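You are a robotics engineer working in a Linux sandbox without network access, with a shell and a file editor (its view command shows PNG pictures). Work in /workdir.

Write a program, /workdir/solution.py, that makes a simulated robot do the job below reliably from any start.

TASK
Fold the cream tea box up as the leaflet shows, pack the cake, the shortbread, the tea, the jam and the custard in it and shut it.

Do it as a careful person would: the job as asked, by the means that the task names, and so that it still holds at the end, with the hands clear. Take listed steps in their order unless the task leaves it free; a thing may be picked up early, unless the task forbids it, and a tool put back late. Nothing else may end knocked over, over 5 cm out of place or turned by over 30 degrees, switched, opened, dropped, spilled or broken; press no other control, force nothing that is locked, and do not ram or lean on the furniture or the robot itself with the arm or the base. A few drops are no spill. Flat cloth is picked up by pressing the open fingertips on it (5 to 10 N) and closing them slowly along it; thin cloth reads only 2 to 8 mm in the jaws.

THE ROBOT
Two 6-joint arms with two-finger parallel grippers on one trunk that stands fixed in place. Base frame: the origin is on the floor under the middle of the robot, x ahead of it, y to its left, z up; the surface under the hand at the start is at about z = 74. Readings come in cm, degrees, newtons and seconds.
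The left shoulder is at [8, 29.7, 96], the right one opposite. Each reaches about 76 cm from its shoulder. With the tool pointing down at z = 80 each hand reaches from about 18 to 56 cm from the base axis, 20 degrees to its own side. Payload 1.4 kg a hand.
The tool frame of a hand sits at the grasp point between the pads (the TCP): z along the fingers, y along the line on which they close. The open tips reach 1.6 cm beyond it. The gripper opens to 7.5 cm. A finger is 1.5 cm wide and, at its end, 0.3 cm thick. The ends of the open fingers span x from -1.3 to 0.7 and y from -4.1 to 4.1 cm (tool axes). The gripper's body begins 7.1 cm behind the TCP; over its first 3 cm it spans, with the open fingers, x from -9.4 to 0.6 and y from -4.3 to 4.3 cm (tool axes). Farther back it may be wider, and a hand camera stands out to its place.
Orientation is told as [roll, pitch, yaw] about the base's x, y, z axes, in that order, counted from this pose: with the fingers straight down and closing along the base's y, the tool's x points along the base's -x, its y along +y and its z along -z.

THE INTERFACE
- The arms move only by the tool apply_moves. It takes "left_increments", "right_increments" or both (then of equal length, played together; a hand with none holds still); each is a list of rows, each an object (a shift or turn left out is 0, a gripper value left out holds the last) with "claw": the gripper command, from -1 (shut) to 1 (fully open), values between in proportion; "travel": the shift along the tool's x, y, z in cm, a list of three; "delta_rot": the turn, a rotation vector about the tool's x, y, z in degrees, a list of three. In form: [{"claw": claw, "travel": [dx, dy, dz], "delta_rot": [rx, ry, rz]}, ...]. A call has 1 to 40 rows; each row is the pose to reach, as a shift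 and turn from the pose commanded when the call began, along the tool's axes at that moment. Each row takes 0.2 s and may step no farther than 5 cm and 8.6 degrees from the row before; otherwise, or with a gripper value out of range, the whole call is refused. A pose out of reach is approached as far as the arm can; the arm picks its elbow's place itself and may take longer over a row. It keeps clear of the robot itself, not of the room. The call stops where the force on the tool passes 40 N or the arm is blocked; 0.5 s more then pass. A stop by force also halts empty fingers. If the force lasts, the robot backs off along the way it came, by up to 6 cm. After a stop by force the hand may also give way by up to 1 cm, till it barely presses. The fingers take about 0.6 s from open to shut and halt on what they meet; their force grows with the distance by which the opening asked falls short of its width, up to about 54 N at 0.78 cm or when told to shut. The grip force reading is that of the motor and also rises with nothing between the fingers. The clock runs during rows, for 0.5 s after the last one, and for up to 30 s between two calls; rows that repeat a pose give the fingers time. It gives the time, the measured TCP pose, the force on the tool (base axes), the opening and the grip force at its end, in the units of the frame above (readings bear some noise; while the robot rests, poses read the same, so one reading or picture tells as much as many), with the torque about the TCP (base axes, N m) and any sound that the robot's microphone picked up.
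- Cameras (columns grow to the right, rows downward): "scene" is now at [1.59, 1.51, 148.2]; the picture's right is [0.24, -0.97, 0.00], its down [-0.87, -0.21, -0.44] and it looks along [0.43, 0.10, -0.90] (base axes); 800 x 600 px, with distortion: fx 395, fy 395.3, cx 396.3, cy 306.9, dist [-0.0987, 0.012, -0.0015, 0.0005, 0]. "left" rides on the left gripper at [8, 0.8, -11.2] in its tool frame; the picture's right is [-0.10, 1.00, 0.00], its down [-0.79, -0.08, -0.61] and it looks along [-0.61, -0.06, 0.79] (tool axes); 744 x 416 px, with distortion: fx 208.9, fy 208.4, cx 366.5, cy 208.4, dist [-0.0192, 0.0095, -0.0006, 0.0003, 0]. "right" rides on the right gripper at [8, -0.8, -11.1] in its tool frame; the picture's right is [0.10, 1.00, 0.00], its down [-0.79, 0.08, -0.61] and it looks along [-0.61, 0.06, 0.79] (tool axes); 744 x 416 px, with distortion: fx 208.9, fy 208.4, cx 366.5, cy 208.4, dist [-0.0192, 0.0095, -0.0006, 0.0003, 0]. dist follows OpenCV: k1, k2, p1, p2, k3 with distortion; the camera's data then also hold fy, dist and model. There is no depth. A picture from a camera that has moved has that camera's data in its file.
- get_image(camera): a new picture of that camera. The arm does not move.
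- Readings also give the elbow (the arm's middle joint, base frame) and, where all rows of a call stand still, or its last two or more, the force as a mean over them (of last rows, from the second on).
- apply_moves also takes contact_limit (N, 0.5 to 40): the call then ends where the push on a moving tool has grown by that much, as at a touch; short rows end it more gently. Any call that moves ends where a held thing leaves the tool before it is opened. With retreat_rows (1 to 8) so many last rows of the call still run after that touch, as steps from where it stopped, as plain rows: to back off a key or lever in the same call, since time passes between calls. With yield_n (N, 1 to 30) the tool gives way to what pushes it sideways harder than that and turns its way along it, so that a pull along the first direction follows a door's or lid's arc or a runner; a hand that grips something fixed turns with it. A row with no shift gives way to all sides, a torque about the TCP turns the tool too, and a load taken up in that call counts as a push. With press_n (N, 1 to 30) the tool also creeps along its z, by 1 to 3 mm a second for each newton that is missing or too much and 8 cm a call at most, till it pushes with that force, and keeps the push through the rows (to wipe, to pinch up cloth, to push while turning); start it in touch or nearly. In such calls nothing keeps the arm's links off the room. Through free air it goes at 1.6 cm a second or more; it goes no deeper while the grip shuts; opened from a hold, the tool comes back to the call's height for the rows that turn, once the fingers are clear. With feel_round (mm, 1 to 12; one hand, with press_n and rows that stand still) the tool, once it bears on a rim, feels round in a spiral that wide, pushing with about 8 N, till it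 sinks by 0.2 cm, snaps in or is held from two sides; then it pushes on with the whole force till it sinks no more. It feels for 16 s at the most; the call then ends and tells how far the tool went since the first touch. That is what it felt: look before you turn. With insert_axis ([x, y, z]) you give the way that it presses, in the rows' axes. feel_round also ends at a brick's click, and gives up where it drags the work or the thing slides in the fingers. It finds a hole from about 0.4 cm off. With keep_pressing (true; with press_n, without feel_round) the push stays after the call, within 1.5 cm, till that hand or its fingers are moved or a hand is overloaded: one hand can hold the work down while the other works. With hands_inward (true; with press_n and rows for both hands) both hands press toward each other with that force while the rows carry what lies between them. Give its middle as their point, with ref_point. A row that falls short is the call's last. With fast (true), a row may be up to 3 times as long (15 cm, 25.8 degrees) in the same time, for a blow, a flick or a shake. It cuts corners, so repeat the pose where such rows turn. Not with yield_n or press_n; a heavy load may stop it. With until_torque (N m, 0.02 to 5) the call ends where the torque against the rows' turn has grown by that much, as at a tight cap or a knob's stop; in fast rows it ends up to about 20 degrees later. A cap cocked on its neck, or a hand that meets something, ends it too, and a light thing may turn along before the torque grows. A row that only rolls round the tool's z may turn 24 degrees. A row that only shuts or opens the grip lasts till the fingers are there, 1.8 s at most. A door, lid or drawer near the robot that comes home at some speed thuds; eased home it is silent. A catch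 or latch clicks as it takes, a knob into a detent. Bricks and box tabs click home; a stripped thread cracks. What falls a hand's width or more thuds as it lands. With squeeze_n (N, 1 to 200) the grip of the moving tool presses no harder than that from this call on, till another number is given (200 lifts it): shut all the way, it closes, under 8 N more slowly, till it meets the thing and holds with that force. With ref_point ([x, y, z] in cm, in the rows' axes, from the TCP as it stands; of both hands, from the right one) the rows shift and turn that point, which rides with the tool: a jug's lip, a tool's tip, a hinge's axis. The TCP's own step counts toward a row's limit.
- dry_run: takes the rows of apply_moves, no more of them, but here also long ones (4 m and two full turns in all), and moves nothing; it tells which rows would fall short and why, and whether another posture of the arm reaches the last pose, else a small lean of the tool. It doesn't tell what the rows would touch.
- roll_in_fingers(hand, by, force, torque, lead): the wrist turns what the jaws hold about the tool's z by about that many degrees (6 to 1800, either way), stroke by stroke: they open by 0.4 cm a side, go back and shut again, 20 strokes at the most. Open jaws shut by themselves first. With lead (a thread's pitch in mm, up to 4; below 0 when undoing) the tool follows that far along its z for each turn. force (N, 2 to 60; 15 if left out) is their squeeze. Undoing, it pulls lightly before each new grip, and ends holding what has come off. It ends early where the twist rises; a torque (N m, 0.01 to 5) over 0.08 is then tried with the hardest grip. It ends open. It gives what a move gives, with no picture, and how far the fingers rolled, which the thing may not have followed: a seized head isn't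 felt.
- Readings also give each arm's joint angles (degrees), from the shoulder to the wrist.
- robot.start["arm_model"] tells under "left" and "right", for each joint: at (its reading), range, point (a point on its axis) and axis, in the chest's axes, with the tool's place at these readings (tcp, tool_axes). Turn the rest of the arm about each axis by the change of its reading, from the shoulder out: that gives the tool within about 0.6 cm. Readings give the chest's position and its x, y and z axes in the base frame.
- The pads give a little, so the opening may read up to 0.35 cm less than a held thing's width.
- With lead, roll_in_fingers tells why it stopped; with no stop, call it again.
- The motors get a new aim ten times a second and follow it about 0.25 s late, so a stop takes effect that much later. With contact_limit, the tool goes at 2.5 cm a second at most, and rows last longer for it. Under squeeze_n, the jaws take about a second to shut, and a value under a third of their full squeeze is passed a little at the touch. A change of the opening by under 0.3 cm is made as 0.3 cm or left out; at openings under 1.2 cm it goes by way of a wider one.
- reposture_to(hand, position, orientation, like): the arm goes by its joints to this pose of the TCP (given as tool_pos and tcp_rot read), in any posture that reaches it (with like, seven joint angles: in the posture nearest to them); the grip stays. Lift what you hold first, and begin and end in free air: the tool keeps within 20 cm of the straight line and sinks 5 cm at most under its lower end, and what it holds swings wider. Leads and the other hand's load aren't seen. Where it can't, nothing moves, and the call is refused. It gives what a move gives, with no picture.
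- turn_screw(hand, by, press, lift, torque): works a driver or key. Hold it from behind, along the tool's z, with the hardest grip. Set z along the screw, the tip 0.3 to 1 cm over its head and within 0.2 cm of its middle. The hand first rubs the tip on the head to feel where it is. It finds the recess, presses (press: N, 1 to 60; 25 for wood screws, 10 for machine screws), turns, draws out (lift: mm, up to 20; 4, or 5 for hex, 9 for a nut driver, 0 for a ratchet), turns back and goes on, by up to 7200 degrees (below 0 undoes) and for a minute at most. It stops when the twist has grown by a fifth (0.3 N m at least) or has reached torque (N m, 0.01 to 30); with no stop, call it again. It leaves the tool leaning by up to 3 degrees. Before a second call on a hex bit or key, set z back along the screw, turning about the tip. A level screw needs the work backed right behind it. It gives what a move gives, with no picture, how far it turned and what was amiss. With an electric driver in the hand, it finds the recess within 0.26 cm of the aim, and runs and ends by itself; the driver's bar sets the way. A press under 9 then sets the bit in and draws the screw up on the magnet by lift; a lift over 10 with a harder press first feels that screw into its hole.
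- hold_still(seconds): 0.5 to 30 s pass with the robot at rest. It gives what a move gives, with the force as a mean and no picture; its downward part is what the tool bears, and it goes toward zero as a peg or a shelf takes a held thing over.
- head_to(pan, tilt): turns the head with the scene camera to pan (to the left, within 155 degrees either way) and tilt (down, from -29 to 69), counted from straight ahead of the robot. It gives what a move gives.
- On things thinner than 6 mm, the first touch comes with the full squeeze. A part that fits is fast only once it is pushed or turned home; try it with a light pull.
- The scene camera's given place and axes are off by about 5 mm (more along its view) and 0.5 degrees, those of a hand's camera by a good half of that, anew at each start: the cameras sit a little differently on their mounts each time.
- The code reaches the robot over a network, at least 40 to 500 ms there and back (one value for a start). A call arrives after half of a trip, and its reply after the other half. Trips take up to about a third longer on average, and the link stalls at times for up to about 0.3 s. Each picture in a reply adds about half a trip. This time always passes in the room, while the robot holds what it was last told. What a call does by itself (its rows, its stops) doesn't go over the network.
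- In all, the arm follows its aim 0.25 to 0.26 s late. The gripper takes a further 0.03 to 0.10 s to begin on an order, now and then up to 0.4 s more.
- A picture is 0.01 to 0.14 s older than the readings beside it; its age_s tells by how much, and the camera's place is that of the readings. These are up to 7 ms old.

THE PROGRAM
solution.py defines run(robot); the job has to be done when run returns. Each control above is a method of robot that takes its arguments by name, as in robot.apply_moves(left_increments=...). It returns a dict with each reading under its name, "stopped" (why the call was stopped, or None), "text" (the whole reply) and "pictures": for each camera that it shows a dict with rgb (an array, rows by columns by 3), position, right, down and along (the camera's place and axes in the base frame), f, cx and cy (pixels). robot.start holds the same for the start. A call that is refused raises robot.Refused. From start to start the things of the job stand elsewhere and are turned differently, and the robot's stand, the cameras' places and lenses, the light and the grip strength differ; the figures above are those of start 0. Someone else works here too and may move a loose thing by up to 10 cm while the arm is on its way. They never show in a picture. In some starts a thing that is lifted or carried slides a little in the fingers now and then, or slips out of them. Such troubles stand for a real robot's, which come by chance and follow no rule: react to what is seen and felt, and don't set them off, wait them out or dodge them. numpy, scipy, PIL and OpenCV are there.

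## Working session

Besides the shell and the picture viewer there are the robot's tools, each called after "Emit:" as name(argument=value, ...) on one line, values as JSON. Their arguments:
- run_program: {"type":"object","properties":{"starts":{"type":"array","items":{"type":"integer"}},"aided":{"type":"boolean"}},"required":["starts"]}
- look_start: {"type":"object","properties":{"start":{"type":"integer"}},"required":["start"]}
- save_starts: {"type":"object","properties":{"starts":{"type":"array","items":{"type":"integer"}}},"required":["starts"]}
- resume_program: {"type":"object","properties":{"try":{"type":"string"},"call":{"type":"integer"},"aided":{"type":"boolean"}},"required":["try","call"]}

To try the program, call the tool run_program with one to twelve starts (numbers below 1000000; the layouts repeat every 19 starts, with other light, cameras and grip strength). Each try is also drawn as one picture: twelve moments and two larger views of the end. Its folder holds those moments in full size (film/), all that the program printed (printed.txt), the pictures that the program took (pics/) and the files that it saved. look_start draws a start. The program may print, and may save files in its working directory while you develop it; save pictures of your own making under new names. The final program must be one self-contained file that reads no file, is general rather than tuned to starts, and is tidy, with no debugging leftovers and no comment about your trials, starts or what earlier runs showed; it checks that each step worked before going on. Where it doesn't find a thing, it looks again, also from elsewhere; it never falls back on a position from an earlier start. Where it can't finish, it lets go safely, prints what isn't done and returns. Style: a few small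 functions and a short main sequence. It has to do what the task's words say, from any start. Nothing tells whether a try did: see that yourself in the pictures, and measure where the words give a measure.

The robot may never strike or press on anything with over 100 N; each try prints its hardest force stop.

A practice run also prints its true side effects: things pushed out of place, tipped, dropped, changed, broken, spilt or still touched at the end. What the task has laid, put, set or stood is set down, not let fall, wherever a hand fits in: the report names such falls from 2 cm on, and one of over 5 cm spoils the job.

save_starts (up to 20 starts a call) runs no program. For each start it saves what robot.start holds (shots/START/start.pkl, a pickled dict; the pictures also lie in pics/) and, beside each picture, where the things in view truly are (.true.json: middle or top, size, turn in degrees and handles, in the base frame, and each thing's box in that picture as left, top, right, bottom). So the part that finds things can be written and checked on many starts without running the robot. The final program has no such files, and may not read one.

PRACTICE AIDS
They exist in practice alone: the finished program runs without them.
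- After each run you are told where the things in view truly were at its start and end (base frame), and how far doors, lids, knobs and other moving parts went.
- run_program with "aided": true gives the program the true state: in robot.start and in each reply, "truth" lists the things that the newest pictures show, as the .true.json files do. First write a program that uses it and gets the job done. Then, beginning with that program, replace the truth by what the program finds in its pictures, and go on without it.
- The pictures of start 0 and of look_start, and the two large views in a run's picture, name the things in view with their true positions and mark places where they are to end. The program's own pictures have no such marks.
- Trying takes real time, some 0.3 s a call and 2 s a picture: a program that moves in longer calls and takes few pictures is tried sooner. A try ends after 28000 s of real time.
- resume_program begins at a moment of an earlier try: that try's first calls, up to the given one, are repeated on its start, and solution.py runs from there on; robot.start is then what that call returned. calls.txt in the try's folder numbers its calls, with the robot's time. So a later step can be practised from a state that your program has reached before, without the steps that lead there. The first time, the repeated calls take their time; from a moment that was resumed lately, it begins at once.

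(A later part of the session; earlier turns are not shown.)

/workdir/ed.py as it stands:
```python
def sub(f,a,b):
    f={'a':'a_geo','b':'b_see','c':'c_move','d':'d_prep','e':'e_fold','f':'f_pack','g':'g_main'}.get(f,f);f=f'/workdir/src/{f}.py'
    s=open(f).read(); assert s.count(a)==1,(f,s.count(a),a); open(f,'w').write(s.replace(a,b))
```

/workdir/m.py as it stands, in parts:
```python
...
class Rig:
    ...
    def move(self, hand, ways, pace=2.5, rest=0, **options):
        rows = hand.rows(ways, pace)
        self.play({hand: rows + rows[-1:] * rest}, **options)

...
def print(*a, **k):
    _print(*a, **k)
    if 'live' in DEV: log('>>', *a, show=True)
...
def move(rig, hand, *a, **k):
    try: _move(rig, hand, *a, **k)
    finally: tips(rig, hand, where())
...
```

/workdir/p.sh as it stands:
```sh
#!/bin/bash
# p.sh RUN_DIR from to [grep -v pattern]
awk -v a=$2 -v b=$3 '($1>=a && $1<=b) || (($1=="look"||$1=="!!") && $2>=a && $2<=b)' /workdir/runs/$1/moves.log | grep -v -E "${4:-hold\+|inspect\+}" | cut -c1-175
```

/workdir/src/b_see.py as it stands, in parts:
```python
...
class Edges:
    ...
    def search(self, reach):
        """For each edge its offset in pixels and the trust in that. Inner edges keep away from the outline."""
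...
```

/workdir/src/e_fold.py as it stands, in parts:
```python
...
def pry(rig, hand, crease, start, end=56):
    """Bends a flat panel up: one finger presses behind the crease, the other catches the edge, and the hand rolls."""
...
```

```bash
cd /workdir && ./p.sh 082_start54 170 210 | cut -c1-200; echo; ./p.sh 082_start54 436 514 | cut -c1-200
```

```text
 look 170 0.95 [36.9 -11.6 -1.] err [-0.9 0.9 1.4]
178 pry+11 l aim [-2.3 16. 1.4] tips [-1.7 19.4 1.3] [-1.7 11.9 1.7] F [-4. 2. 2.] w 7.5 0.0 |
179 pry+11 l aim [-2.3 16. 1.4] tips [-2.5 20. 1.] [-2.5 12.5 1.3] F [2. -2. -2.] w 7.5 0.0 |
180 pry+11 l aim [-2.3 16. 1.4] tips [-2.3 19.8 1.2] [-2.3 12.3 1.5] F [-1. 0. -2.] w 7.5 0.2 |
181 pry+11 l aim [-2.3 16. 0.2] tips [-2.5 19.9 -0.6] [-2.5 12.4 -0.3] F [3. -3. 20.] w 7.46 0.0 |
182 pry+13 l aim [-2.3 15.8 0.1] tips [-2.6 19.4 -0.6] [-2.5 13.1 -0.4] F [1. -2. 19.] w 6.34 3.7 |
183 pry+13 l aim [-2.3 15.8 0.1] tips [-2.5 19.3 -0.6] [-2.5 13.3 -0.4] F [1. -1. 20.] w 6.01 4.5 |
184 pry+13 l aim [-2.3 15.8 0.1] tips [-2.6 19.3 -0.6] [-2.6 13.5 -0.4] F [3. -2. 20.] w 5.72 6.0 |
 !! 185 pry+17 stopped in row 10 (left hand): the held thing left the tool
186 pry+17 l aim [-2.5 14.8 2.] tips [-2.5 14.6 -0.] F [-2. 5. 12.] w 0.0 0.1 | top:-3 inner:3
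187 pry+19 l aim [-2.3 16. 0.2] tips [-2.7 22.2 0.] [-2.5 14.7 -0.3] F [5. 3. 19.] w 7.46 0.0 |
188 pry+20 l aim [-2.3 16. 8.] tips [-1.8 19.9 7.5] [-1.9 12.4 7.9] F [0. 0. -2.] w 7.5 0.1 | inner:6
 look 193 0.95 [36.9 -11.5 -1.] err [-0.9 0.9 1.5] top:-2/3
195 pry+11 l aim [-2.3 16. 1.4] tips [-2. 19.5 1.2] [-2. 12. 1.5] F [-4. 2. 2.] w 7.5 0.1 |
196 pry+11 l aim [-2.3 16. 1.4] tips [-2.5 19.8 1.] [-2.5 12.3 1.3] F [2. -1. -1.] w 7.5 0.0 |
197 pry+11 l aim [-2.3 16. 1.4] tips [-2.2 19.6 1.3] [-2.1 12.1 1.7] F [-1. -0. -2.] w 7.5 0.0 |
198 pry+11 l aim [-2.3 16. 0.2] tips [-2.5 19.8 -0.6] [-2.5 12.3 -0.3] F [3. -5. 20.] w 7.46 0.0 |
199 pry+13 l aim [-2.3 15.7 0.1] tips [-2.4 19.3 -0.6] [-2.4 13. -0.3] F [1. -4. 20.] w 6.31 2.5 | [36.9 -11.4 -1.] top:0
200 pry+13 l aim [-2.3 15.7 0.1] tips [-2.4 19.2 -0.6] [-2.4 13.2 -0.4] F [2. -2. 21.] w 5.98 4.1 |
201 pry+13 l aim [-2.3 15.7 0.1] tips [-2.5 19.2 -0.6] [-2.4 13.5 -0.4] F [1. -2. 20.] w 5.63 3.0 |
202 pry+17 l aim [-2.4 14.9 2.] tips [-2.4 17.7 2.8] [-2.4 13.8 -0.1] F [-17. 24. 23.] w 4.88 11.3 | top:3 inner:44
 !! 203 pry+19 stopped in row 2 (left hand): the force on the tool passed its limit at 48 N
203 pry+19 l aim [-1.7 16.4 2.5] tips [-1.5 19.4 4.8] [-2. 13.5 0.2] F [-1. 4. 6.] w 7.44 0.1 | top:0 inner:18
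204 let_go+7 l aim [-5.5 19.7 12.] tips [-5.5 22.3 13.1] [-5.9 16.3 8.7] F [4. -5. -0.] w 7.5 0.1 |
205 let_go+7 r aim [-2.6 -6.7 12.] tips [-2.1 -5.9 12.4] [-2.1 -7.1 11.6] F [-0. -0. -2.] w 1.5 0.0 |
 look 210 0.95 [36.9 -11.5 -1.] err [-0.9 0.9 1.2] top:0/16 inner:18/0

 look 436 0.87 [39.7 -11.4 -2.] err [-1. 1.1 1.3] top:-0/12 inner:16/1 RFE:88?/89
438 scoop_front+3 l aim [0. 17.6 4.6] tips [0.3 20.3 2.1] [0.3 14.6 7.] F [-0. 0. -3.] w 7.48 0.1 |
439 scoop_front+3 l aim [-0. 17.6 4.6] tips [0.4 20.2 2.2] [0.3 14.5 7.1] F [-1. 0. -3.] w 7.48 0.0 |
440 scoop_front+3 l aim [-0. 17.6 4.6] tips [0.2 20.4 2.1] [0.1 14.7 7.] F [5. -1. -2.] w 7.48 0.0 |
441 scoop_front+4 l aim [0. 17.6 2.8] tips [-0.2 20.5 0.3] [-0.2 14.8 5.2] F [1. -0. 2.] w 7.48 0.1 |
442 scoop_front+4 l aim [0. 17.2 2.2] tips [0.1 20. -0.] [0.1 14.3 4.8] F [-0. -0. 2.] w 7.48 0.0 |
443 scoop_front+5 l aim [0. 14.5 2.2] tips [0.2 17.7 -0.1] [0.2 12. 4.8] F [-4. 3. 2.] w 7.48 0.1 |
444 scoop_front+6 l aim [0. 6.8 10.] tips [0.3 9.5 9.2] [0.3 5.2 11.] F [-5. 5. -0.] w 4.62 0.7 | TILT 3 z 74.5 front:63 top:7 inner:30 back:3 LFE:86
445 scoop_front+9 l aim [0. 4. 9.3] tips [0.2 6.3 8.8] [0.3 2. 10.6] F [-5. 7. 2.] w 4.62 0.6 | front:86 back:0 LFE:89 RFE:89
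446 scoop_front+9 l aim [0. 2.8 6.8] tips [0.1 4.3 7.2] [0.2 0.1 9.1] F [-0. 4. 6.] w 4.62 0.0 | front:90 top:18 inner:50 LFE:91
448 scoop_front+11 l aim [0. 12.1 13.] tips [-0.1 13.4 11.7] [-0.1 9.2 13.6] F [0. 1. -2.] w 4.62 0.0 | front:50 top:7 inner:28 RFE:88
 look 451 0.80 [39.7 -11.3 -2.] err [-1. 0.8 1.3] front:50/49 top:7/20 inner:28/13
453 roll_front+18 l aim [-0. 15.4 8.1] tips [0.1 18.3 8.2] [0.1 12.3 8.3] F [-6. 5. 1.] w 6.01 0.0 | front:52 LS:85 LFE:84
454 roll_front+18 l aim [-0. 13.2 8.8] tips [0.1 16.2 8.8] [0.1 10.2 8.8] F [-5. 4. 0.] w 6.01 0.1 | front:64 LFE:86
455 roll_front+18 l aim [-0. 10.9 8.9] tips [-0.2 14. 9.] [-0.1 8. 9.] F [-7. 7. -0.] w 6.01 0.0 | front:78 LFE:88
456 roll_front+26 l aim [-0. 9.7 8.5] tips [-0.3 12.9 8.4] [-0.2 6.9 8.3] F [-6. 7. 2.] w 6.01 0.0 | front:83 top:10 inner:35
457 roll_front+26 l aim [-0. 8.7 7.8] tips [-0.2 12. 7.9] [-0.2 6. 7.8] F [-6. 7. 1.] w 6.01 0.0 | front:90 inner:37 LFE:91 RFE:90
458 roll_front+26 l aim [-0. 7.8 6.9] tips [-0.2 11.4 7.4] [-0.2 5.4 7.3] F [-5. 7. 3.] w 6.01 0.1 | top:15 inner:46
459 roll_front+26 l aim [-0. 7.3 5.8] tips [-0.2 10.9 6.3] [-0.2 4.9 6.2] F [-6. 9. 5.] w 5.98 0.0 | top:24 inner:61
460 roll_front+26 l aim [-0. 6.8 4.6] tips [-0.2 9.3 5.1] [-0.2 4. 5.1] F [0. 3. 7.] w 5.35 0.1 | top:27 inner:75
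461 roll_front+26 l aim [-0. 6.8 3.6] tips [-0.1 8.2 3.] [-0.1 3.4 3.2] F [-1. -0. 6.] w 4.75 0.2 | top:26 inner:98
462 roll_front+26 l aim [-0. 6.8 2.8] tips [-0. 8.2 2.3] [-0.1 4.6 2.3] F [-4. 4. 5.] w 3.59 3.4 | front:90 top:24 inner:116
463 roll_front+26 l aim [-0. 7.2 2.2] tips [0.1 8.2 2.3] [0.1 5. 2.3] F [4. -6. 4.] w 3.15 6.3 | top:25 inner:119
464 pinch_walls+4 l aim [-0. 7.8 1.8] tips [0.1 8.2 2.2] [0.1 5.8 2.2] F [3. -5. 3.] w 2.46 6.2 | front:90 top:26 inner:126
465 pinch_walls+4 l aim [-0. 7.8 1.8] tips [0.1 8.2 2.1] [0.1 6.7 2.1] F [-1. -1. 1.] w 1.58 11.8 | top:41
466 pinch_walls+4 l aim [-0. 7.8 2.] tips [0.1 8.2 2.] [0.1 7. 2.1] F [5. -6. 3.] w 1.19 25.4 | top:51 inner:123
467 pinch_walls+4 l aim [-0. 7.8 2.1] tips [-0.1 8.2 1.8] [-0.1 7.3 1.9] F [-4. 3. 2.] w 0.92 30.4 | top:57 inner:122
468 lock_tabs+7 l aim [-0. 7.4 2.] tips [-0.1 8.1 2.] [-0.1 6.3 2.] F [-6. 6. 2.] w 1.85 1.5 | front:90 top:46 inner:118
469 pinch_walls+4 l aim [-0. 7.8 1.9] tips [0.2 8.2 1.9] [0.2 7.4 1.9] F [3. -4. 1.] w 0.86 25.7 | front:90 top:58 inner:122
470 lock_tabs+12 l aim [-0. 7.8 0.5] tips [0.1 8.1 1.5] [0.1 7.3 1.5] F [2. -4. 19.] w 0.86 26.3 | top:59 inner:120
471 lock_tabs+12 l aim [-0. 7.8 0.5] tips [-0. 8.2 1.3] [-0. 7.3 1.3] F [1. -2. 23.] w 0.86 26.0 | top:60 inner:120
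472 lock_tabs+12 l aim [-0. 7.8 0.5] tips [-0. 8.2 1.1] [-0. 7.3 1.1] F [-3. 1. 28.] w 0.86 26.4 | top:60 inner:119
473 release_front+3 l aim [-0. 7.8 1.1] tips [0. 8.1 2.] [0. 7.3 2.] F [-6. 5. -2.] w 0.86 26.4 |
474 release_front+4 r aim [-2.3 -7. 0.3] tips [-2.4 -6.9 -0.1] F [1. -2. 16.] w 0.0 42.7 |
475 release_front+8 l aim [-0. 5.6 8.1] tips [0.6 9.1 7.8] [0.6 2.1 7.8] F [1. -0. -3.] w 7.0 0.1 | front:52 top:34 inner:73 LFE:86 RFE:88
 look 478 0.78 [39.6 -11.3 -2.] err [-0.9 1. 1.2] front:52/52 top:34/62 inner:73/43
480 roll_front+23 l aim [0. 7.1 6.4] tips [0.1 10. 4.1] [0.1 4.7 9.1] F [-5. 4. 1.] w 7.3 0.8 | front:63 LS:88
481 roll_front+23 l aim [0. 5.9 6.7] tips [0.2 8.9 4.1] [0.2 3.5 9.] F [-5. 5. 1.] w 7.3 1.1 | front:77 LFE:88
482 roll_front+26 l aim [0. 6.3 4.5] tips [0.1 9. 3.5] [0.1 3.9 4.7] F [-5. 6. 1.] w 5.28 5.7 | front:74 top:31 inner:82
483 roll_front+26 l aim [-0. 6.5 3.5] tips [0.2 8.8 3.6] [0.1 3.7 3.7] F [-6. 7. 1.] w 5.08 7.3 | front:78 top:27 inner:94
484 roll_front+26 l aim [-0. 6.8 2.8] tips [0.2 8.9 3.5] [0.2 3.8 3.5] F [2. -2. 6.] w 5.08 7.1 |
 !! 485 roll_front+26 stopped in row 2 (left hand): the held thing left the tool
486 roll_front+26 l aim [0. 7.2 2.2] tips [-0.1 9.1 1.6] [-0.1 4.2 1.7] F [7. -7. 2.] w 4.84 13.5 | front:77 top:25 inner:99
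487 pinch_walls+4 l aim [-0. 7.8 1.8] tips [-0. 9.1 1.6] [-0. 4.3 1.8] F [6. -7. 1.] w 4.86 6.8 |
488 pinch_walls+4 l aim [-0. 7.8 1.8] tips [-0.1 9.1 1.6] [-0.1 4.3 1.8] F [5. -6. 0.] w 4.82 14.9 | top:24 inner:99
489 pinch_walls+4 l aim [-0. 7.8 2.] tips [-0.2 9. 1.5] [-0.1 4.4 2.4] F [6. -6. 1.] w 4.69 25.2 | [39.6 -11.2 -2.] front:72 top:11 inner:109
490 pinch_walls+4 l aim [-0. 7.8 2.1] tips [-0.4 8.9 2.] [-0.4 4.3 2.5] F [-5. 4. 2.] w 4.6 30.2 | TILT 2 z 74.4 front:74 top:5 inner:115 back:2 RFE:89
491 pinch_walls+4 l aim [-0. 7.8 2.3] tips [-0.3 8.8 2.3] [-0.3 4.3 2.5] F [-7. 5. 1.] w 4.58 42.7 | TILT 3 z 74.5 front:77 top:3 inner:118 LFE:91 RFE:91
492 lock_tabs+7 l aim [-0. 5.6 2.] tips [-0.5 9.3 2.] [-0.5 3.8 1.8] F [-6. 8. 1.] w 5.5 0.8 | front:74 top:19 inner:73 back:0 LFE:89 RFE:88
493 pinch_walls+4 l aim [-0. 7.8 1.8] tips [-0.2 11.1 1.3] [-0.3 6.1 1.2] F [6. -5. 0.] w 4.95 5.6 | front:56 top:25 inner:86
494 pinch_walls+4 l aim [-0. 7.8 1.8] tips [-0.3 11. 1.3] [-0.3 6.1 1.1] F [6. -5. 0.] w 4.95 15.7 |
495 pinch_walls+4 l aim [-0. 7.8 2.] tips [-0.3 11. 1.] [-0.3 6.1 1.6] F [7. -3. -0.] w 4.91 27.3 | front:50 inner:82
496 pinch_walls+4 l aim [-0. 7.8 2.1] tips [-0.5 10.2 1.5] [-0.6 5.3 1.9] F [-6. 5. 0.] w 4.91 33.4 | front:61 top:17 inner:81
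497 pinch_walls+4 l aim [-0. 7.8 2.3] tips [-0.6 10.3 1.6] [-0.7 5.4 1.6] F [-6. 6. -0.] w 4.91 44.5 | front:65 top:18 inner:82
498 lock_tabs+7 l aim [-0. 5.4 2.] tips [-0.5 9.3 1.9] [-0.4 3.5 1.7] F [-6. 9. 3.] w 5.83 1.0 | front:74 inner:73
499 pinch_walls+4 l aim [-0. 7.8 1.8] tips [-1. 10.8 0.7] [-1. 6.6 0.5] F [5. -5. 0.] w 4.16 5.1 | front:62
500 pinch_walls+4 l aim [-0. 7.8 1.8] tips [-0.9 10.8 0.7] [-0.9 6.7 0.6] F [5. -6. 1.] w 4.09 13.3 | inner:71
501 pinch_walls+4 l aim [-0. 7.8 2.] tips [-0.9 8.5 3.4] F [-1. 2. 6.] w 0.24 31.9 | front:82 top:-2 inner:6
502 lock_tabs+7 l aim [-0. 7.8 2.] tips [-0.7 9.6 3.] [-0.7 8.4 2.9] F [-3. 5. 7.] w 1.21 3.4 | front:73 top:12 inner:22
503 pinch_walls+4 l aim [-0. 7.8 1.9] tips [-0.6 9.5 3.] [-0.6 8.6 2.9] F [-0. 2. 9.] w 0.95 7.8 | inner:18
504 lock_tabs+12 l aim [-0. 7.8 0.5] tips [-0.6 7.9 2.8] F [-1. 1. 23.] w 0.24 19.1 | front:90 top:-2 inner:6
505 lock_tabs+12 l aim [-0. 7.8 0.5] tips [-0.6 8. 2.6] F [-2. 4. 28.] w 0.26 18.8 |
 !! 506 lock_tabs+12 stopped in row 4 (left hand): the arm was blocked
506 lock_tabs+12 l aim [-0.6 8. 3.3] tips [-0.6 8. 3.3] F [-3. 2. 5.] w 0.26 19.2 | [39.6 -11.2 -3.]
507 release_front+3 l aim [-0.6 8. 3.3] tips [-0.5 8. 3.3] F [-3. 3. 4.] w 0.26 19.2 |
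508 release_front+4 r aim [-2.3 -6.8 0.2] tips [-2.3 -6.9 -0.1] F [-0. -1. 16.] w 0.0 43.3 |
509 release_front+8 l aim [-0. 5.6 8.1] tips [0.2 9.2 7.5] [0.2 2.2 7.5] F [-4. 5. -1.] w 6.97 0.2 | front:69 top:12 inner:31
 look 514 0.87 [39.6 -11.2 -3.] err [-0.9 1. 1.8] front:52/50 top:13/27 inner:35/21
```

```bash
cd /workdir && cat > t33.py <<'E'
"""top/inner along the front fold"""
import sys,glob,re
for d in sorted(sum([glob.glob(f'runs/{int(r):03d}_start*') for r in sys.argv[1:]],[])):
    top=inner=0; out=[]; last=None; seen=set(); tight=[]
    for l in open(d+'/moves.log'):
        if 'look' in l or '!!' in l or l.startswith(('>>','#')):
            if l.startswith('#15'): out.append(f'PRY {top}/{inner}')
            if l.startswith('#25') : break
            if 'heard' in l and 'click' in l and 'clk' not in seen: seen.add('clk'); out.append('CLICK')
            continue
        m=re.search(r'top:(-?\d+)',l); top=int(m[1]) if m else top
        m=re.search(r'inner:(-?\d+)',l); inner=int(m[1]) if m else inner
        t=l.split()[1].split('+')[0]
        if t=='pry' and l.split()[2]=='l' and 'pry+17' in l:
            y=re.findall(r'\[([^\]]*)\]',l); out.append(f"(y{y[2].split()[1] if 'F' not in l.split(y[2])[0][-4:] else '-'} {top}/{inner})")
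        if last in('scoop_front','roll_front','pinch_walls') and t!=last and len(out)<9: out.append(f'{last[:5]} {prev}')
        last=t; prev=f'{top}/{inner}'
    print(d[5:],*out)
E
python3 t33.py 77 79 82
```

```text
077_start10 (y12.3 5/0) (y12.3 5/0) (y12.2 6/0) PRY 6/0 scoop 30/4 roll_ 98/56 CLICK
077_start11 (y12.3 3/0) (y12.5 3/0) (y12.2 4/1) PRY 4/1 scoop 28/5 roll_ 97/47 roll_ 86/69 CLICK
077_start15 (y12.4 3/0) (y12.4 4/0) (y12.2 6/0) PRY 6/0 scoop 26/4 roll_ 98/57 CLICK
077_start17 (y12.7 4/0) (y12.5 4/0) (y12.5 4/0) PRY 4/0 scoop 26/3 roll_ 98/44 roll_ 72/79 CLICK
077_start18 (y12.3 0/3) (y12.3 4/7) PRY 4/7 scoop 21/12 roll_ 98/52 roll_ 70/107 CLICK
077_start19 (y12.3 5/0) (y12.3 7/0) PRY 7/0 scoop 30/4 roll_ 98/56 CLICK
077_start23 (y12.4 5/0) (y12.4 4/4) PRY 4/4 scoop 24/8 roll_ 98/53 CLICK
077_start9 (y12.4 4/0) (y12.5 5/0) PRY 5/0 scoop 29/4 roll_ 98/53 CLICK
079_start11 (y- -2/10) PRY -2/6 scoop 16/16 roll_ 98/48 pinch 86/79 pinch 70/106 pinch 70/110 roll_ 69/86 pinch 74/106 CLICK
079_start18 (y13.8 0/3) (y13.6 15/30) PRY 2/9 scoop 17/15 roll_ 97/50 pinch 80/87 pinch 73/107 pinch 79/101 CLICK
079_start19 (y13.6 17/24) PRY 3/5 scoop 24/10 roll_ 98/54 pinch 75/106 CLICK pinch 80/100
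079_start23 (y13.5 0/7) PRY 0/7 scoop 20/13 roll_ 97/53 pinch 76/104 CLICK pinch 81/100
079_start39 (y13.5 0/3) (y13.4 12/27) PRY 1/7 scoop 21/12 roll_ 97/43 pinch 85/80 pinch 70/108 pinch 70/110 CLICK
079_start40 (y14.4 0/5) (y- 0/6) (y14. 8/35) PRY -1/10 scoop 18/18 roll_ 96/51 pinch 76/94 pinch 77/104 CLICK
079_start41 (y13.7 17/22) PRY 1/4 scoop 26/8 roll_ 98/52 pinch 74/99 pinch 71/110 CLICK
079_start43
079_start45 (y13.6 15/23) PRY 1/5 scoop 24/9 roll_ 98/49 pinch 77/92 pinch 76/105 CLICK pinch 79/102 roll_ 81/98
079_start46 (y13.6 0/6) PRY 0/6 PRY 0/6 scoop 22/10 roll_ 98/52 pinch 77/92 pinch 78/103 CLICK pinch 81/100
082_start47 (y13.6 0/5) (y13.6 14/33) PRY 1/11 scoop 19/16 roll_ 98/50 pinch 79/90 pinch 69/111 pinch 70/110 CLICK
082_start48 (y13.6 16/21) PRY 1/4 scoop 26/8 roll_ 98/44 pinch 82/84 pinch 77/103 pinch 79/101 CLICK
082_start50 (y- 0/6) (y14.1 8/39) PRY -1/12 scoop 15/22 roll_ 98/53 pinch 72/108 CLICK pinch 80/100
082_start51 (y13.5 16/24) PRY 1/5 scoop 26/10 roll_ 97/49 pinch 85/80 pinch 71/103 CLICK pinch 71/110
082_start52 (y13.5 9/15) PRY 2/5 scoop 22/9 roll_ 98/53 pinch 78/102 CLICK pinch 81/99
082_start53 (y- 0/7) (y13.9 8/39) PRY -1/12 scoop 17/21 roll_ 97/56 pinch 76/104 CLICK pinch 78/102
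082_start54 (y- -3/3) (y13.8 3/44) PRY 0/18 scoop 7/28 roll_ 25/119 pinch 57/122 pinch 58/122 roll_ 25/99 pinch 3/118
082_start55 (y13.5 19/23) PRY 3/5 scoop 24/9 roll_ 97/50 pinch 84/82 pinch 71/109 pinch 71/109 CLICK
082_start62 (y13.1 6/0) (y13.7 23/22) PRY 6/4 scoop 30/8 roll_ 98/56 pinch 71/109 pinch 70/111 CLICK
082_start63 (y13.7 10/16) PRY 1/4 scoop 27/8 roll_ 98/56 pinch 68/112 pinch 70/110 pinch 70/110 CLICK
```

```bash
cd /workdir && cat t28.py | head -30; python3 t28.py 77 79 82 | cut -c1-220
```

```text
"""pry statistics"""
import sys,glob,re,numpy as np
E={'left side':(0,1,14.97),'right side':(0,-1,14.97),'flap':(1,-1,33.25),'right wing':(0,-1,13.7),'left wing':(0,1,13.7),'lift_front':(1,1,19.1)}
rows=[]
for d in sorted(sum([glob.glob(f'runs/{int(r):03d}_start*') for r in sys.argv[1:]],[])):
    L=open(d+'/moves.log').read().split('\n'); cur=None; ang=0
    for i,l in enumerate(L):
        if l.startswith('#'):
            cur=next((k for k in E if k in l),None); ang=0
        if cur and re.match(r'\d+ pry\+12',l):
            ax,s,edge=E[cur]
            def tips(l):
                v=[np.array(x.split(),float) for x in re.findall(r'\[([^\]]*)\]',l)[:3]]
                t=sorted(v[1:],key=lambda p:s*p[ax]); return v[0],t[0],t[1]
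            try:
                a,inn,out=tips(l); w=float(re.search(r' w (\S+) (\S+)',L[i+1])[1]); g=float(re.search(r' w (\S+) (\S+)',l)[2]); g2=float(re.search(r' w (\S+) (\S+)',L[i+1])[2])
            except Exception as e: continue
            nxt=next((m for m in L[i:] if m.startswith(' look')),'')
            key={'left side':'LS','right side':'RS','flap':'flap','right wing':'RW','left wing':'LW','lift_front':'top'}[cur]
            m=re.search(key+r':(-?\d+)',nxt); new=int(m[1]) if m else -1
            if ang<3: rows.append((cur,d[5:],round(s*out[ax]-edge,1),round(out[2]-inn[2],1),g,w,g2,new))
            ang=new
for k in E:
    print(k); print('   ','; '.join(f'{r[2]},{r[3]},g{r[4]:.0f}->{r[7]}' for r in sorted([r for r in rows if r[0]==k],key=lambda r:r[2])))
left side
    -0.4,-0.2,g11->4; -0.3,-0.3,g8->17; -0.3,-0.2,g14->11; -0.3,-0.2,g15->21; -0.2,-0.3,g14->19; -0.2,-0.3,g14->11; -0.2,-0.2,g12->14; -0.1,-0.3,g14->8
right side
    0.0,-0.2,g1->16; 0.1,-0.2,g10->17; 0.1,-0.2,g0->8; 0.1,-0.1,g0->4; 0.2,-0.1,g6->14; 0.2,-0.2,g4->14; 0.2,-0.1,g5->5; 0.2,-0.1,g2->15
flap
    -0.0,-0.3,g8->20; 0.0,-0.2,g13->19; -0.0,-0.2,g12->20; -0.0,-0.2,g10->10; 0.0,-0.2,g8->2; -0.0,-0.2,g2->2; -0.0,-0.3,g4->3; 0.0,-0.2,g13->20; -0.0,-0.3,g14->16; -0.0,-0.3,g13->21
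right wing
    0.2,-0.1,g0->0; 0.2,-0.1,g0->7; 0.2,-0.1,g0->0; 0.3,-0.1,g4->21; 0.3,-0.1,g0->0; 0.3,-0.1,g3->7; 0.3,-0.0,g0->0; 0.3,-0.1,g0->7; 0.3,-0.1,g14->19; 0.4,-0.2,g8->21; 0.4,-0.1,g10->0; 0.4,-0.1,g0->0; 0.4,-0.1,g0->0; 0.5
left wing
    -0.4,-0.2,g5->0; -0.2,-0.2,g10->0; -0.2,-0.2,g14->5; -0.2,-0.2,g11->10; -0.1,-0.2,g13->21; -0.1,-0.2,g16->8; -0.1,-0.2,g13->19; -0.1,-0.2,g14->8; 0.0,-0.2,g12->5
lift_front
    0.0,-0.2,g8->4; 0.0,-0.1,g2->1; 0.0,-0.2,g1->4; 0.0,-0.2,g8->5; 0.0,-0.1,g3->4; 0.1,-0.2,g11->4; 0.1,-0.2,g6->4; 0.1,-0.1,g8->4; 0.2,-0.1,g6->3
```

```bash
cd /workdir && cat > t34.py <<'E'
"""angle after each try of each panel"""
import sys,glob,re
K={'left side':'LS','right side':'RS','flap':'flap','right wing':'RW','left wing':'LW'}
for d in sorted(sum([glob.glob(f'runs/{int(r):03d}_start*') for r in sys.argv[1:]],[])):
    out=[];cur=None
    for l in open(d+'/steps.log'):
        if l.startswith('#'):
            cur=next((K[k] for k in K if 'fold the '+k in l),None)
            if cur: out.append('| '+cur)
        elif cur and l.startswith(' look'):
            m=re.search(cur+r':(-?\d+)\??/(-?\d+)',l); out.append(m[2] if m else '?')
    print(d[5:],*out)
E
python3 t34.py 77 79 82
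```

```text
077_start10 | LS 16 100 | RS 19 92 | flap 23 57 | RW 23 95 | LW 25 99
077_start11 | LS 10 21 100 | RS 15 88 | flap 18 54 | RW 23 93 | LW 11 27 100
077_start15 | LS 15 99 | RS 15 89 | flap 23 57 | RW 11 21 94 | LW 16 60 98
077_start17 | LS 13 23 91 | RS 9 15 87 | flap 12 24 56 | RW 1 1 9 16 92 | LW 8 28 101
077_start18 | LS 4 10 17 92 | RS 7 20 87 | flap 4 4 5 7 7 15 58 | RW 2 2 9 16 92 | LW 2 3 8 16 98
077_start19 | LS 11 29 91 | RS 15 93 | flap 20 56 | RW 14 25 93 | LW 13 27 99
077_start23 | LS 0 8 17 98 | RS 5 16 89 | flap 16 60 | RW 1 3 4 11 12 11 12 11
077_start9 | LS 18 95 | RS 17 87 | flap 24 56 | RW 21 93 | LW 12 27 101
079_start11 | LS 15 18 91 | RS 15 89 | flap 18 56 | RW 19 95 | LW 15 16 97
079_start18 | LS 10 18 95 | RS 7 19 86 | flap 1 8 8 12 19 56 | RW 4 11 15 93 | LW 3 5 8 16 16 97
079_start19 | LS 15 99 | RS 15 90 | flap 17 56 | RW 5 13 20 95 | LW 15 97
079_start23 | LS 14 24 97 | RS 14 18 89 | flap 14 18 58 | RW 17 93 | LW 14 25 101
079_start39 | LS 15 30 91 | RS 14 22 89 | flap 15 59 | RW 14 19 95 | LW 16 99
079_start40 | LS 4 4 5 4 15 90 | RS 8 17 88 | flap 14 17 57 | RW 9 18 92 | LW 7 15 100
079_start41 | LS 15 18 92 | RS 16 89 | flap 15 60 | RW 21 93 | LW 40 105
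079_start43
079_start45 | LS 15 96 | RS 10 23 89 | flap 15 54 | RW 24 92 | LW 15 16 96
079_start46 | LS 4 6 15 92 | RS 8 17 88 | flap 7 15 57 | RW 3 13 21 94 | LW 8 16 95
082_start47 | LS 15 99 | RS 14 24 90 | flap 19 59 | RW 15 23 96 | LW 16 97
082_start48 | LS 15 21 90 | RS 3 19 89 | flap 18 59 | RW 22 96 | LW 16 94
082_start50 | LS 3 14 92 | RS 9 19 89 | flap 15 58 | RW 5 17 94 | LW 6 11 17 101
082_start51 | LS 15 30 91 | RS 21 89 | flap 11 14 57 | RW 14 25 92 | LW 12 16 98
082_start52 | LS 14 21 90 | RS 15 87 | flap 18 57 | RW 22 95 | LW 15 60 96
082_start53 | LS 3 4 4 5 5 17 24 91 | RS 15 21 88 | flap 5 14 58 | RW 6 17 95 | LW 3 15 98
082_start54 | LS 0 4 20 93 | RS 8 9 17 89
082_start55 | LS 15 99 | RS 15 23 92 | flap 17 57 | RW 12 25 93 | LW 16 98
082_start62 | LS 16 99 | RS 19 89 | flap 19 57 | RW 24 93 | LW 16 100
082_start63 | LS 16 97 | RS 14 17 91 | flap 16 56 | RW 18 94 | LW 14 28 101
```

```bash
cd /workdir && for s in 082_start53 079_start40; do awk '/#16 fold the left side/{f=1} /^#17/{f=0} f' runs/$s/moves.log | grep -E "pry\+1[379]|look|!!" | sed 's/ r aim [^]]*\]//' | cut -c1-150 | head -34; echo; done
```

```text
178 pry+13 tips [8.6 -4.5 -0.2] [14.9 -4.5 -0.6] F [-7. -2. 20.] w 6.22 0.0 |
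179 pry+13 tips [8.9 -4.4 -0.2] [14.8 -4.4 -0.6] F [-7. -2. 19.] w 5.91 0.1 |
180 pry+13 tips [9. -4.5 -0.2] [14.8 -4.5 -0.5] F [-3. -1. 19.] w 5.74 5.3 |
181 pry+17 tips [9.2 -4.5 0.] [11. -4.5 1.6] F [3. 0. 10.] w 2.35 0.1 | [36.3 -10.2 -3.] LS:3
182 pry+19 tips [9.4 -4.5 -0.2] [16.9 -4.5 -0.2] F [-0. -0. 19.] w 7.48 0.0 |
 look 186 0.98 [36.3 -10.2 -3.] err [-0.1 0. 0.3] top:0/8 inner:12/0 LS:3?/3 LFE:0/-0 LBE:0/-2
191 pry+13 tips [8.5 -4.4 -0.1] [14.7 -4.4 -0.5] F [-6. -3. 18.] w 6.27 0.1 | [36.3 -10.2 -2.]
192 pry+13 tips [8.7 -4.4 -0.2] [14.7 -4.4 -0.5] F [-5. -2. 18.] w 6.02 3.9 |
193 pry+13 tips [9. -4.4 -0.2] [14.7 -4.4 -0.5] F [-3. -2. 17.] w 5.66 7.4 |
194 pry+17 tips [9.2 -4.6 0.1] [10.7 -4.6 1.3] F [1. -0. 6.] w 1.96 0.1 | [36.3 -10.2 -3.]
195 pry+19 tips [9.4 -4.6 -0.1] [16.8 -4.6 -0.1] F [-1. -1. 18.] w 7.48 0.1 |
 look 199 0.97 [36.3 -10.2 -3.] err [-0.1 0. 0.2] top:0/8 inner:12/0 LS:4?/4 LFE:0/0 LBE:0/-2
202 pry+13 tips [8.5 -4.5 -0.1] [14.7 -4.5 -0.5] F [-8. -3. 18.] w 6.24 0.1 |
203 pry+13 tips [8.8 -4.5 -0.1] [14.8 -4.6 -0.5] F [-4. -2. 19.] w 5.99 2.5 | LS:4
204 pry+13 tips [8.9 -4.5 -0.2] [14.7 -4.5 -0.5] F [-3. -1. 18.] w 5.74 8.1 |
205 pry+17 tips [9.3 -4.5 -0.] [11.7 -4.5 1.9] F [5. -0. 8.] w 3.08 0.1 |
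206 pry+19 tips [9.6 -4.6 -0.1] [17.1 -4.6 -0.] F [-1. -1. 18.] w 7.48 0.2 |
 look 210 0.98 [36.2 -10.2 -3.] err [-0.1 -0. 0.1] top:0/8 inner:12/0 LS:4?/4 LFE:0/0 LBE:0/-1
213 pry+13 tips [8.5 -4.4 -0.1] [14.7 -4.5 -0.5] F [-7. -2. 20.] w 6.24 0.0 |
214 pry+13 tips [8.7 -4.5 -0.2] [14.7 -4.5 -0.5] F [-1. -0. 18.] w 5.96 1.3 |
215 pry+13 tips [9. -4.4 -0.2] [14.7 -4.5 -0.5] F [-3. -2. 18.] w 5.71 8.0 |
216 pry+17 tips [9.3 -4.5 0.] [10.7 -4.5 1.1] F [2. -0. 7.] w 1.85 0.1 |
217 pry+19 tips [9.5 -4.5 -0.2] [17. -4.5 -0.1] F [-0. -0. 18.] w 7.48 0.0 |
 look 221 0.96 [36.2 -10.3 -3.] err [-0.1 0.1 -0.1] top:0/7 inner:12/0 LS:5?/5 LFE:0/0 LBE:0/-2
224 pry+13 tips [8.5 -4.6 -0.1] [14.7 -4.6 -0.5] F [-8. -2. 18.] w 6.24 0.0 |
225 pry+13 tips [8.7 -4.6 -0.1] [14.7 -4.6 -0.5] F [-4. -1. 17.] w 5.94 0.1 |
226 pry+13 tips [9. -4.5 -0.2] [14.7 -4.5 -0.5] F [-2. -1. 18.] w 5.68 8.0 |
227 pry+17 tips [9.2 -4.6 -0.] [11.7 -4.6 1.8] F [3. 2. 6.] w 3.08 0.1 | [36.1 -10.3 -3.]
228 pry+19 tips [9.4 -4.6 -0.1] [16.9 -4.6 -0.1] F [-1. -1. 17.] w 7.48 0.0 |
 look 232 0.97 [36.1 -10.3 -3.] err [-0.1 0.1 -0.2] inner:12/0 LS:5?/5 LFE:0/-0 LBE:0/-2
235 pry+13 tips [8.5 -4.6 -0.1] [14.7 -4.6 -0.5] F [-7. -3. 18.] w 6.24 0.0 |
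236 pry+13 tips [8.7 -4.5 -0.1] [14.7 -4.5 -0.5] F [-3. -0. 18.] w 5.99 2.2 |
237 pry+13 tips [8.9 -4.6 -0.1] [14.6 -4.6 -0.5] F [-3. -2. 17.] w 5.74 8.7 |
238 pry+17 tips [9.2 -4.6 -0.1] [13. -4.6 3.] F [5. 0. 9.] w 4.9 8.4 | LS:48

215 pry+13 tips [8.6 -4.5 0.1] [14.8 -4.5 -0.2] F [-6. -2. 18.] w 6.21 0.1 |
216 pry+13 tips [8.9 -4.6 0.1] [14.8 -4.5 -0.3] F [-5. -1. 19.] w 5.9 0.0 |
217 pry+13 tips [9.1 -4.6 0.1] [14.9 -4.6 -0.2] F [-1. 0. 18.] w 5.75 8.6 |
218 pry+17 tips [8.9 -4.6 0.1] [11. -4.5 1.9] F [3. -0. 10.] w 2.81 0.1 | LS:3
219 pry+19 tips [9.1 -4.6 0.1] [16.6 -4.6 0.] F [-2. -1. 18.] w 7.48 0.0 |
 look 223 0.92 [36.8 -12.5 -1.] err [0.2 0.1 0.9] top:0/7 inner:10/0 LS:3?/4 LFE:0/1 LBE:0/-2
228 pry+13 tips [8.7 -4.6 0.2] [14.9 -4.6 -0.2] F [-3. -0. 19.] w 6.26 0.1 |
229 pry+13 tips [9. -4.6 0.1] [14.9 -4.6 -0.2] F [-7. -1. 19.] w 5.93 0.0 |
230 pry+13 tips [9.2 -4.5 0.1] [14.9 -4.5 -0.2] F [-2. -1. 18.] w 5.68 8.1 |
231 pry+17 tips [9.5 -4.7 0.1] [11.5 -4.7 1.7] F [6. 1. 4.] w 2.5 0.1 | [36.7 -12.6 -1.]
232 pry+19 tips [9.7 -5.1 0.1] [17.1 -5.1 0.2] F [-0. -1. 17.] w 7.46 0.1 |
 look 236 0.92 [36.7 -12.6 -1.] err [0.2 0.2 0.5] top:0/7 inner:10/0 LS:3?/4 LFE:0/1 LBE:0/-1
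241 pry+13 tips [8.7 -4.5 0.1] [15. -4.4 -0.3] F [-6. -1. 19.] w 6.26 0.1 |
242 pry+13 tips [8.9 -4.5 0.1] [14.9 -4.4 -0.3] F [-6. -1. 18.] w 5.97 0.5 |
243 pry+13 tips [9.1 -4.6 0.1] [14.8 -4.5 -0.3] F [-4. 0. 19.] w 5.71 8.6 |
244 pry+17 tips [9.3 -4.4 0.1] [11.5 -4.4 1.8] F [5. 1. 8.] w 2.77 0.2 |
245 pry+19 tips [9.5 -4.6 0.1] [17. -4.6 0.2] F [-1. 1. 18.] w 7.46 0.0 |
 look 249 0.95 [36.7 -12.6 -1.] err [0.2 0.1 0.4] top:0/8 inner:10/0 LS:4?/5 LFE:0/0 LBE:0/-1
253 pry+13 tips [8.6 -4.5 0.1] [14.9 -4.5 -0.3] F [-6. -1. 19.] w 6.26 0.0 |
254 pry+13 tips [8.9 -4.5 0.1] [14.9 -4.6 -0.3] F [-5. -1. 18.] w 6.02 2.9 |
255 pry+13 tips [9.2 -4.5 0.1] [14.9 -4.5 -0.2] F [-2. 1. 19.] w 5.68 9.0 |
256 pry+17 tips [9.5 -4.5 0.1] [11.6 -4.5 1.7] F [5. 1. 6.] w 2.62 0.2 | [36.6 -12.6 -2.]
257 pry+19 tips [9.8 -5.1 0.1] [17.2 -5.1 0.1] F [-1. -0. 18.] w 7.46 0.0 |
 look 261 0.92 [36.6 -12.6 -2.] err [0.2 0.1 1.2] top:0/8 inner:10/0 LS:4?/4 LFE:0/0 LBE:0/-1
267 pry+13 tips [8.7 -4.5 0.1] [14.9 -4.6 -0.3] F [-7. -1. 19.] w 6.24 0.1 |
268 pry+13 tips [9. -4.5 0.1] [14.9 -4.6 -0.2] F [-4. -2. 19.] w 5.97 1.6 |
269 pry+13 tips [9.2 -4.6 0.1] [14.9 -4.6 -0.3] F [-3. -1. 20.] w 5.7 7.7 |
270 pry+17 tips [9.3 -4.6 -0.1] [13.1 -4.6 3.1] F [6. 0. 9.] w 4.93 9.8 | LS:43
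271 pry+19 tips [9.7 -4.6 0.1] [17.1 -4.6 0.1] F [-0. 0. 18.] w 7.46 0.0 | LS:16
 look 275 0.93 [36.6 -12.6 -2.] err [0.2 0.1 1.2] top:0/8 inner:10/0 LS:16?/15 LFE:0/0 LBE:0/-1
 look 293 0.84 [36.2 -12.7 -3.] err [0.3 0.1 0.9] top:0/8 inner:10/1 LS:87?/90 LFE:-10/-15 LBE:-10/-11
```

```bash
cd /workdir && cat > e1.py <<'E'
from ed import sub
sub('e', "def pry(rig, hand, crease, start, end=56):", "def pry(rig, hand, crease, start, end=56, nips=(0.35, 0.7, 1.05)):")
sub('e', """    for tighter in (0.35, 0.7, 1.05):
        rig.move(hand, [pinch._replace(opening=2 * abs(pinch.on[1]) - tighter)], 1, 2, squeeze_n=200)
""", """    for nip in nips:
        rig.move(hand, [pinch._replace(opening=2 * abs(pinch.on[1]) - nip)], 1, 2, squeeze_n=200)
""")
sub('e', '''    """Pries the front's free edge off the table, so that a finger will get under it."""''',
 '''    """Pries the front's free edge up for a finger to get under it, too little to weaken the inner wall's crease."""''')
sub('e', "next(lifts)), 62)", "next(lifts)), 47, [0.3])")
E
python3 e1.py; python3 s.py 82 | cut -c1-260
```

```text
== 082_start47 end 790 t1432 real 2001 cpu 77 [35.2 0.1
 #6 slide the box into place c91: [36. -11.2 0.] | [36. -11.2 0.]
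 #14 lift_front_edge c143: top:1/4 | top:1/10 inner:11/0
 #18 fold the right side c225: top:2/10 inner:11/0 RS:14/14 | top:2/9 inner:11/0 RS:23/24 | top:2/9 inner:11/0 RS:90/90
 #24 lock the front wall c358: front:50/51 top:19/21 inner:16/14 | front:90/90 top:80/85 inner:99/57 | front:90/89 top:89/78 inner:90/101
 #29 fold the right wing c480: RW:13/15 | RW:20/23 | RW:95/96
 #37 pack jam c683: [35.3 -0.4 -4.] | [35.3 -0.4 -4.]
     >> Stopped while trying to pack the jam: the jam is not where it was seen
 #38 pack custard c724: [35.3 -0.4 -4.] | [35.3 -0.4 -4.]
 #40 shut the lid c753: back:88/87 lid:91/91 RBE:90/99
     >> The box is folded, packed and shut.
== 082_start48 end 817 t1644 real 2215 cpu 95 [37. 0.8 
 #5 set the shortbread aside c117: 
     >> Stopped while trying to set the shortbread aside: a finger is held up beside the shortbread
 #6 slide the box into place c156: [37.8 -11.9 1.] | [37.8 -11.9 1.]
 #16 fold the left side c228: LS:17?/15 LFE:0/0 LBE:0/-1 | LS:25?/21 LFE:0/0 LBE:0/-1 | LS:87?/90 LFE:-10/-15 LBE:-10/-11
 #18 fold the right side c290: RS:1/3 RFE:1/0 RBE:0?/-1 | RS:16/19 RFE:1/0 RBE:0?/-1 | RS:89/89 RFE:-15/-14 RBE:-15?/-16
 #24 lock the front wall c417: front:50/51 top:26/20 inner:8/13 | front:90/89 top:80/83 inner:100/56 | front:90/89 top:90/78 inner:90/101
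 #38 pack custard c741: [36.9 -0.1 -2.] | [36.9 -0.1 -2.]
 #40 shut the lid c770: back:88/87 lid:90/91 LBE:90/99 | back:88/87 lid:94/94 LBE:90/99
     >> The box is folded, packed and shut.
== 082_start50 end 819 t1486 real 2091 cpu 86 [35.2 0.7
 #6 slide the box into place c89: [35.8 -11.6 0.] | [35.8 -11.6 0.]
 #14 lift_front_edge c143: top:-1/2 | top:-1/10 inner:12/0
 #16 fold the left side c173: top:0/10 inner:12/0 LS:3?/3 | top:0/10 inner:12/0 LS:16?/14 | top:0/10 inner:12/0 LS:89?/92
 #18 fold the right side c236: top:0/11 inner:12/0 RS:8/9 | top:0/11 inner:12/0 RS:17/19 | top:0/11 inner:12/0 RS:89/89
 #24 lock the front wall c364: front:50/49 top:15/22 inner:22/15 | front:90/89 top:80/82 inner:99/54 | front:90/89 top:91/78 inner:89/101
 #26 slide the box into place c418: [38. -3.3 -1.] | [38.3 -1.8 -1.]
 #29 fold the right wing c487: RW:4/5 | RW:16/17 | RW:94/94
 #31 fold the left wing c566: LW:4?/6 | LW:7?/11 | LW:20?/17 | LW:99?/101
 #38 pack custard c751: [35.2 0. -3.] | [35.2 0. -3.]
 #40 shut the lid c783: back:88/87 lid:91/91 RBE:90/98
     >> The box is folded, packed and shut.
== 082_start51 end 822 t1497 real 2118 cpu 88 [37. 1.1 
 #5 set the cake aside c25: 
     >> Stopped while trying to set the cake aside: the fingers are empty
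 #6 slide the box into place c86: [37.7 -10.2 5.] | [37.7 -10.3 1.] | [37.7 -10.3 1.]
 #16 fold the left side c183: LS:16?/15 LFE:0/0 LBE:0/-1 | LS:27?/30 LFE:0/0 LBE:0/-2 | LS:88?/91 LFE:-12/-15 LBE:-13/-13
 #24 lock the front wall c361: front:50/52 top:26/20 inner:10/13 | front:90/89 top:80/84 inner:99/56 | front:90/89 top:90/79 inner:89/101
 #26 slide the box into place c419: [40. -2.2 1.] | [40.1 -0.6 2.]
 #27 fold the flap c452: flap:8/11 | flap:12/14 | flap:53/57
 #29 fold the right wing c494: RW:13/14 | RW:23/25 | RW:95/92
 #31 fold the left wing c562: LW:10?/12 | LW:18?/16 | LW:96?/98
 #35 pack shortbread c649: [37.1 0.4 0.] | [37.1 0.4 0.]
     >> Stopped while trying to pack the shortbread: the fingers are empty
 #38 pack custard c750: [37.1 0.4 0.] | [37.1 0.4 0.]
 #40 shut the lid c781: back:88/87 lid:91/91 LBE:89/100
     >> The box is folded, packed and shut.
== 082_start52 end 747 t1376 real 1969 cpu 87 [36.8 1.4
 #6 slide the box into place c66: [36.8 -10.9 -1.] | [36.8 -10.9 -1.]
 #16 fold the left side c134: LS:16?/14 LFE:0/0 LBE:0/-2 | LS:24?/21 LFE:0/0 LBE:0/-2 | LS:88?/90 LFE:-12/-15 LBE:-12/-12
 #21 set the jam aside c269: 
     >> Stopped while trying to set the jam aside: the jam is not where it was seen
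 #24 lock the front wall c323: front:50/52 top:22/16 inner:9/8 | front:90/89 top:81/79 inner:98/101 | front:90/89 top:89/79 inner:91/101
 #31 fold the left wing c484: LW:16?/15 | LW:58?/60 | LW:93?/96
 #38 pack custard c669: [36.8 0.7 -3.] | [36.8 0.7 -3.]
 #40 shut the lid c700: back:88/87 lid:90/90 LBE:89/98 | back:88/88 lid:94/94 LBE:90/98
     >> The box is folded, packed and shut.
== 082_start53 end 879 t1662 real 2356 cpu 86 [36.2 0.4
 #6 slide the box into place c86: [36.4 -10.2 -2.] | [36.4 -10.2 -2.]
 #14 lift_front_edge c135: top:-1/2 | top:-1/9 inner:12/0
 #16 fold the left side c169: top:0/8 inner:12/0 LS:3?/3 | top:0/8 inner:12/0 LS:4?/4 | top:0/8 inner:12/0 LS:4?/4 | top:0/7 inner:12/0 LS:5?/5 | inner:12/0 LS:5?/5 LFE:0/-0 | inner:12/0 LS:19?/17 LFE:0/0 | inner:12/-0 LS:25?/24 LFE:0/0 | inner:12/-0 LS:88?/91
 #18 fold the right side c296: top:0/10 inner:12/1 RS:14/15 | top:0/9 inner:12/1 RS:20/21 | top:0/9 inner:12/1 RS:88/88
 #24 lock the front wall c429: front:50/50 top:17/22 inner:21/16 | front:90/89 top:81/79 inner:98/101 | front:90/89 top:89/78 inner:90/101
 #26 slide the box into place c483: [38.6 -2.7 0.] | [38.7 -1.6 0.]
 #27 fold the flap c518: flap:3?/5 | flap:13?/14 | flap:55/58
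 #29 fold the right wing c562: RW:5/6 | RW:17/17 | RW:98/95
 #31 fold the left wing c633: LW:1?/3 | LW:15?/15 | LW:96?/98
 #38 pack custard c811: [36.1 -0.1 -3.] | [36.2 -0.1 -3.]
 #40 shut the lid c842: back:88/87 lid:92/93
     >> The box is folded, packed and shut.
== 082_start54 end 737 t1365 real 2221 cpu 80 [39.5 -10
 #5 set the tea aside c25: 
     >> Stopped while trying to set the tea aside: the tea is not where it was seen
 #6 slide the box into place c99: [35.5 -11.9 -5.] | [36.9 -11.6 -1.] | [36.9 -11.6 -1.]
 #14 lift_front_edge c170: top:-2/3 | top:0/16 inner:18/0
      !! 203 pry+19 stopped in row 2 (left hand): the force on the tool passed its limit at 48 N
     >> Stopped while trying to lift the front edge: stopped in row 2 (left hand): the force on the tool passed its limit at 48 N (the readings are from af
 #16 fold the left side c210: top:0/16 inner:18/0 LS:0?/0 | top:0/16 inner:18/0 LS:4?/4 | top:0/16 inner:18/0 LS:21?/20 | top:0/16 inner:18/0 LS:91?/93
 #18 fold the right side c286: top:0/16 inner:18/0 RS:7/8 | top:0/16 inner:18/0 RS:8/9 | top:0/15 inner:18/0 RS:15/17 | top:0/15 inner:18/0 RS:89/89
 #24 lock the front wall c436: front:50/49 top:7/20 inner:28/13 | front:52/52 top:34/62 inner:73/43 | front:52/50 top:13/27 inner:35/21 | front:52/52 top:34/61 inner:72/43 | front:50/48 top:13/30 inner:38/21 | front:52/52 top:34/58 inner:71/42 | front:52/50 to
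      !! 506 lock_tabs+12 stopped in row 4 (left hand): the arm was blocked
     >> Stopped while rolling the front wall over: stopped in row 4 (left hand): the arm was blocked; the commanded pose is now the measured one
     >> Stopped while rolling the front wall over: the two walls are not together between the fingers
      !! 727 lock_tabs+12 stopped in row 3 (left hand): the force on the tool passed its limit at 40 N
     >> Stopped while rolling the front wall over: stopped in row 3 (left hand): the force on the tool passed its limit at 40 N (the readings are from afte
     >> Gave up: could not lock the front wall. Not done: fold tray, crease lid, pack, shut
== 082_start55 end 791 t1394 real 1984 cpu 82 [35.9 1. 
 #6 slide the box into place c108: [36.3 -12.1 -4.] | [36.3 -12.1 -4.]
 #18 fold the right side c224: RS:14/15 RFE:1/1 RBE:0?/-0 | RS:22/23 RFE:1/1 RBE:0?/-1 | RS:92/92 RFE:-25/-27 RBE:-25?/-28
 #24 lock the front wall c355: front:50/52 top:24/20 inner:9/12 | front:90/89 top:80/79 inner:99/101 | front:90/89 top:90/79 inner:89/101
 #29 fold the right wing c473: RW:10/12 | RW:22/25 | RW:95/93
 #38 pack custard c716: [35.6 0.3 -5.] | [35.6 0.3 -5.]
 #40 shut the lid c744: back:88/87 lid:90/90 RBE:90/97 | back:88/88 lid:95/94 RBE:90/97
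     >> The box is folded, packed and shut.
== 082_start62 end 817 t1462 real 1994 cpu 100 [35.8 1.
 #6 slide the box into place c152: [37.6 -10.7 -8.] | [36.3 -10.1 1.] | [36.3 -10.1 1.]
 #14 lift_front_edge c229: top:6/4 | top:6/7
 #24 lock the front wall c428: front:50/52 top:30/21 inner:8/15 | front:90/89 top:80/84 inner:99/56 | front:90/89 top:90/78 inner:89/101
 #38 pack custard c752: [35.5 1.4 -1.] | [35.5 1.4 -1.]
 #40 shut the lid c782: back:88/87 lid:90/91 LBE:90/98
     >> The box is folded, packed and shut.
== 082_start63 end 786 t1497 real 2061 cpu 87 [35.9 1. 
 #5 set the jam aside c25: 
     >> Stopped while trying to set the jam aside: the fingers are empty
 #6 slide the box into place c134: [37. -11.5 -1.] | [37. -11.5 -1.]
 #18 fold the right side c248: RS:14/14 RFE:1/1 RBE:0?/-1 | RS:17/17 RFE:1/1 RBE:0?/-0 | RS:91/91 RFE:-22/-25 RBE:-23?/-28
 #24 lock the front wall c378: front:50/52 top:27/20 inner:8/14 | front:90/90 top:80/79 inner:99/101 | front:90/90 top:89/78 inner:90/101
 #31 fold the left wing c552: LW:13?/14 | LW:23?/28 | LW:98?/101
 #38 pack custard c718: [35.8 0.2 -2.] | [35.9 0.2 -2.]
 #40 shut the lid c750: back:88/87 lid:90/91 RBE:92/101
     >> The box is folded, packed and shut.
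```

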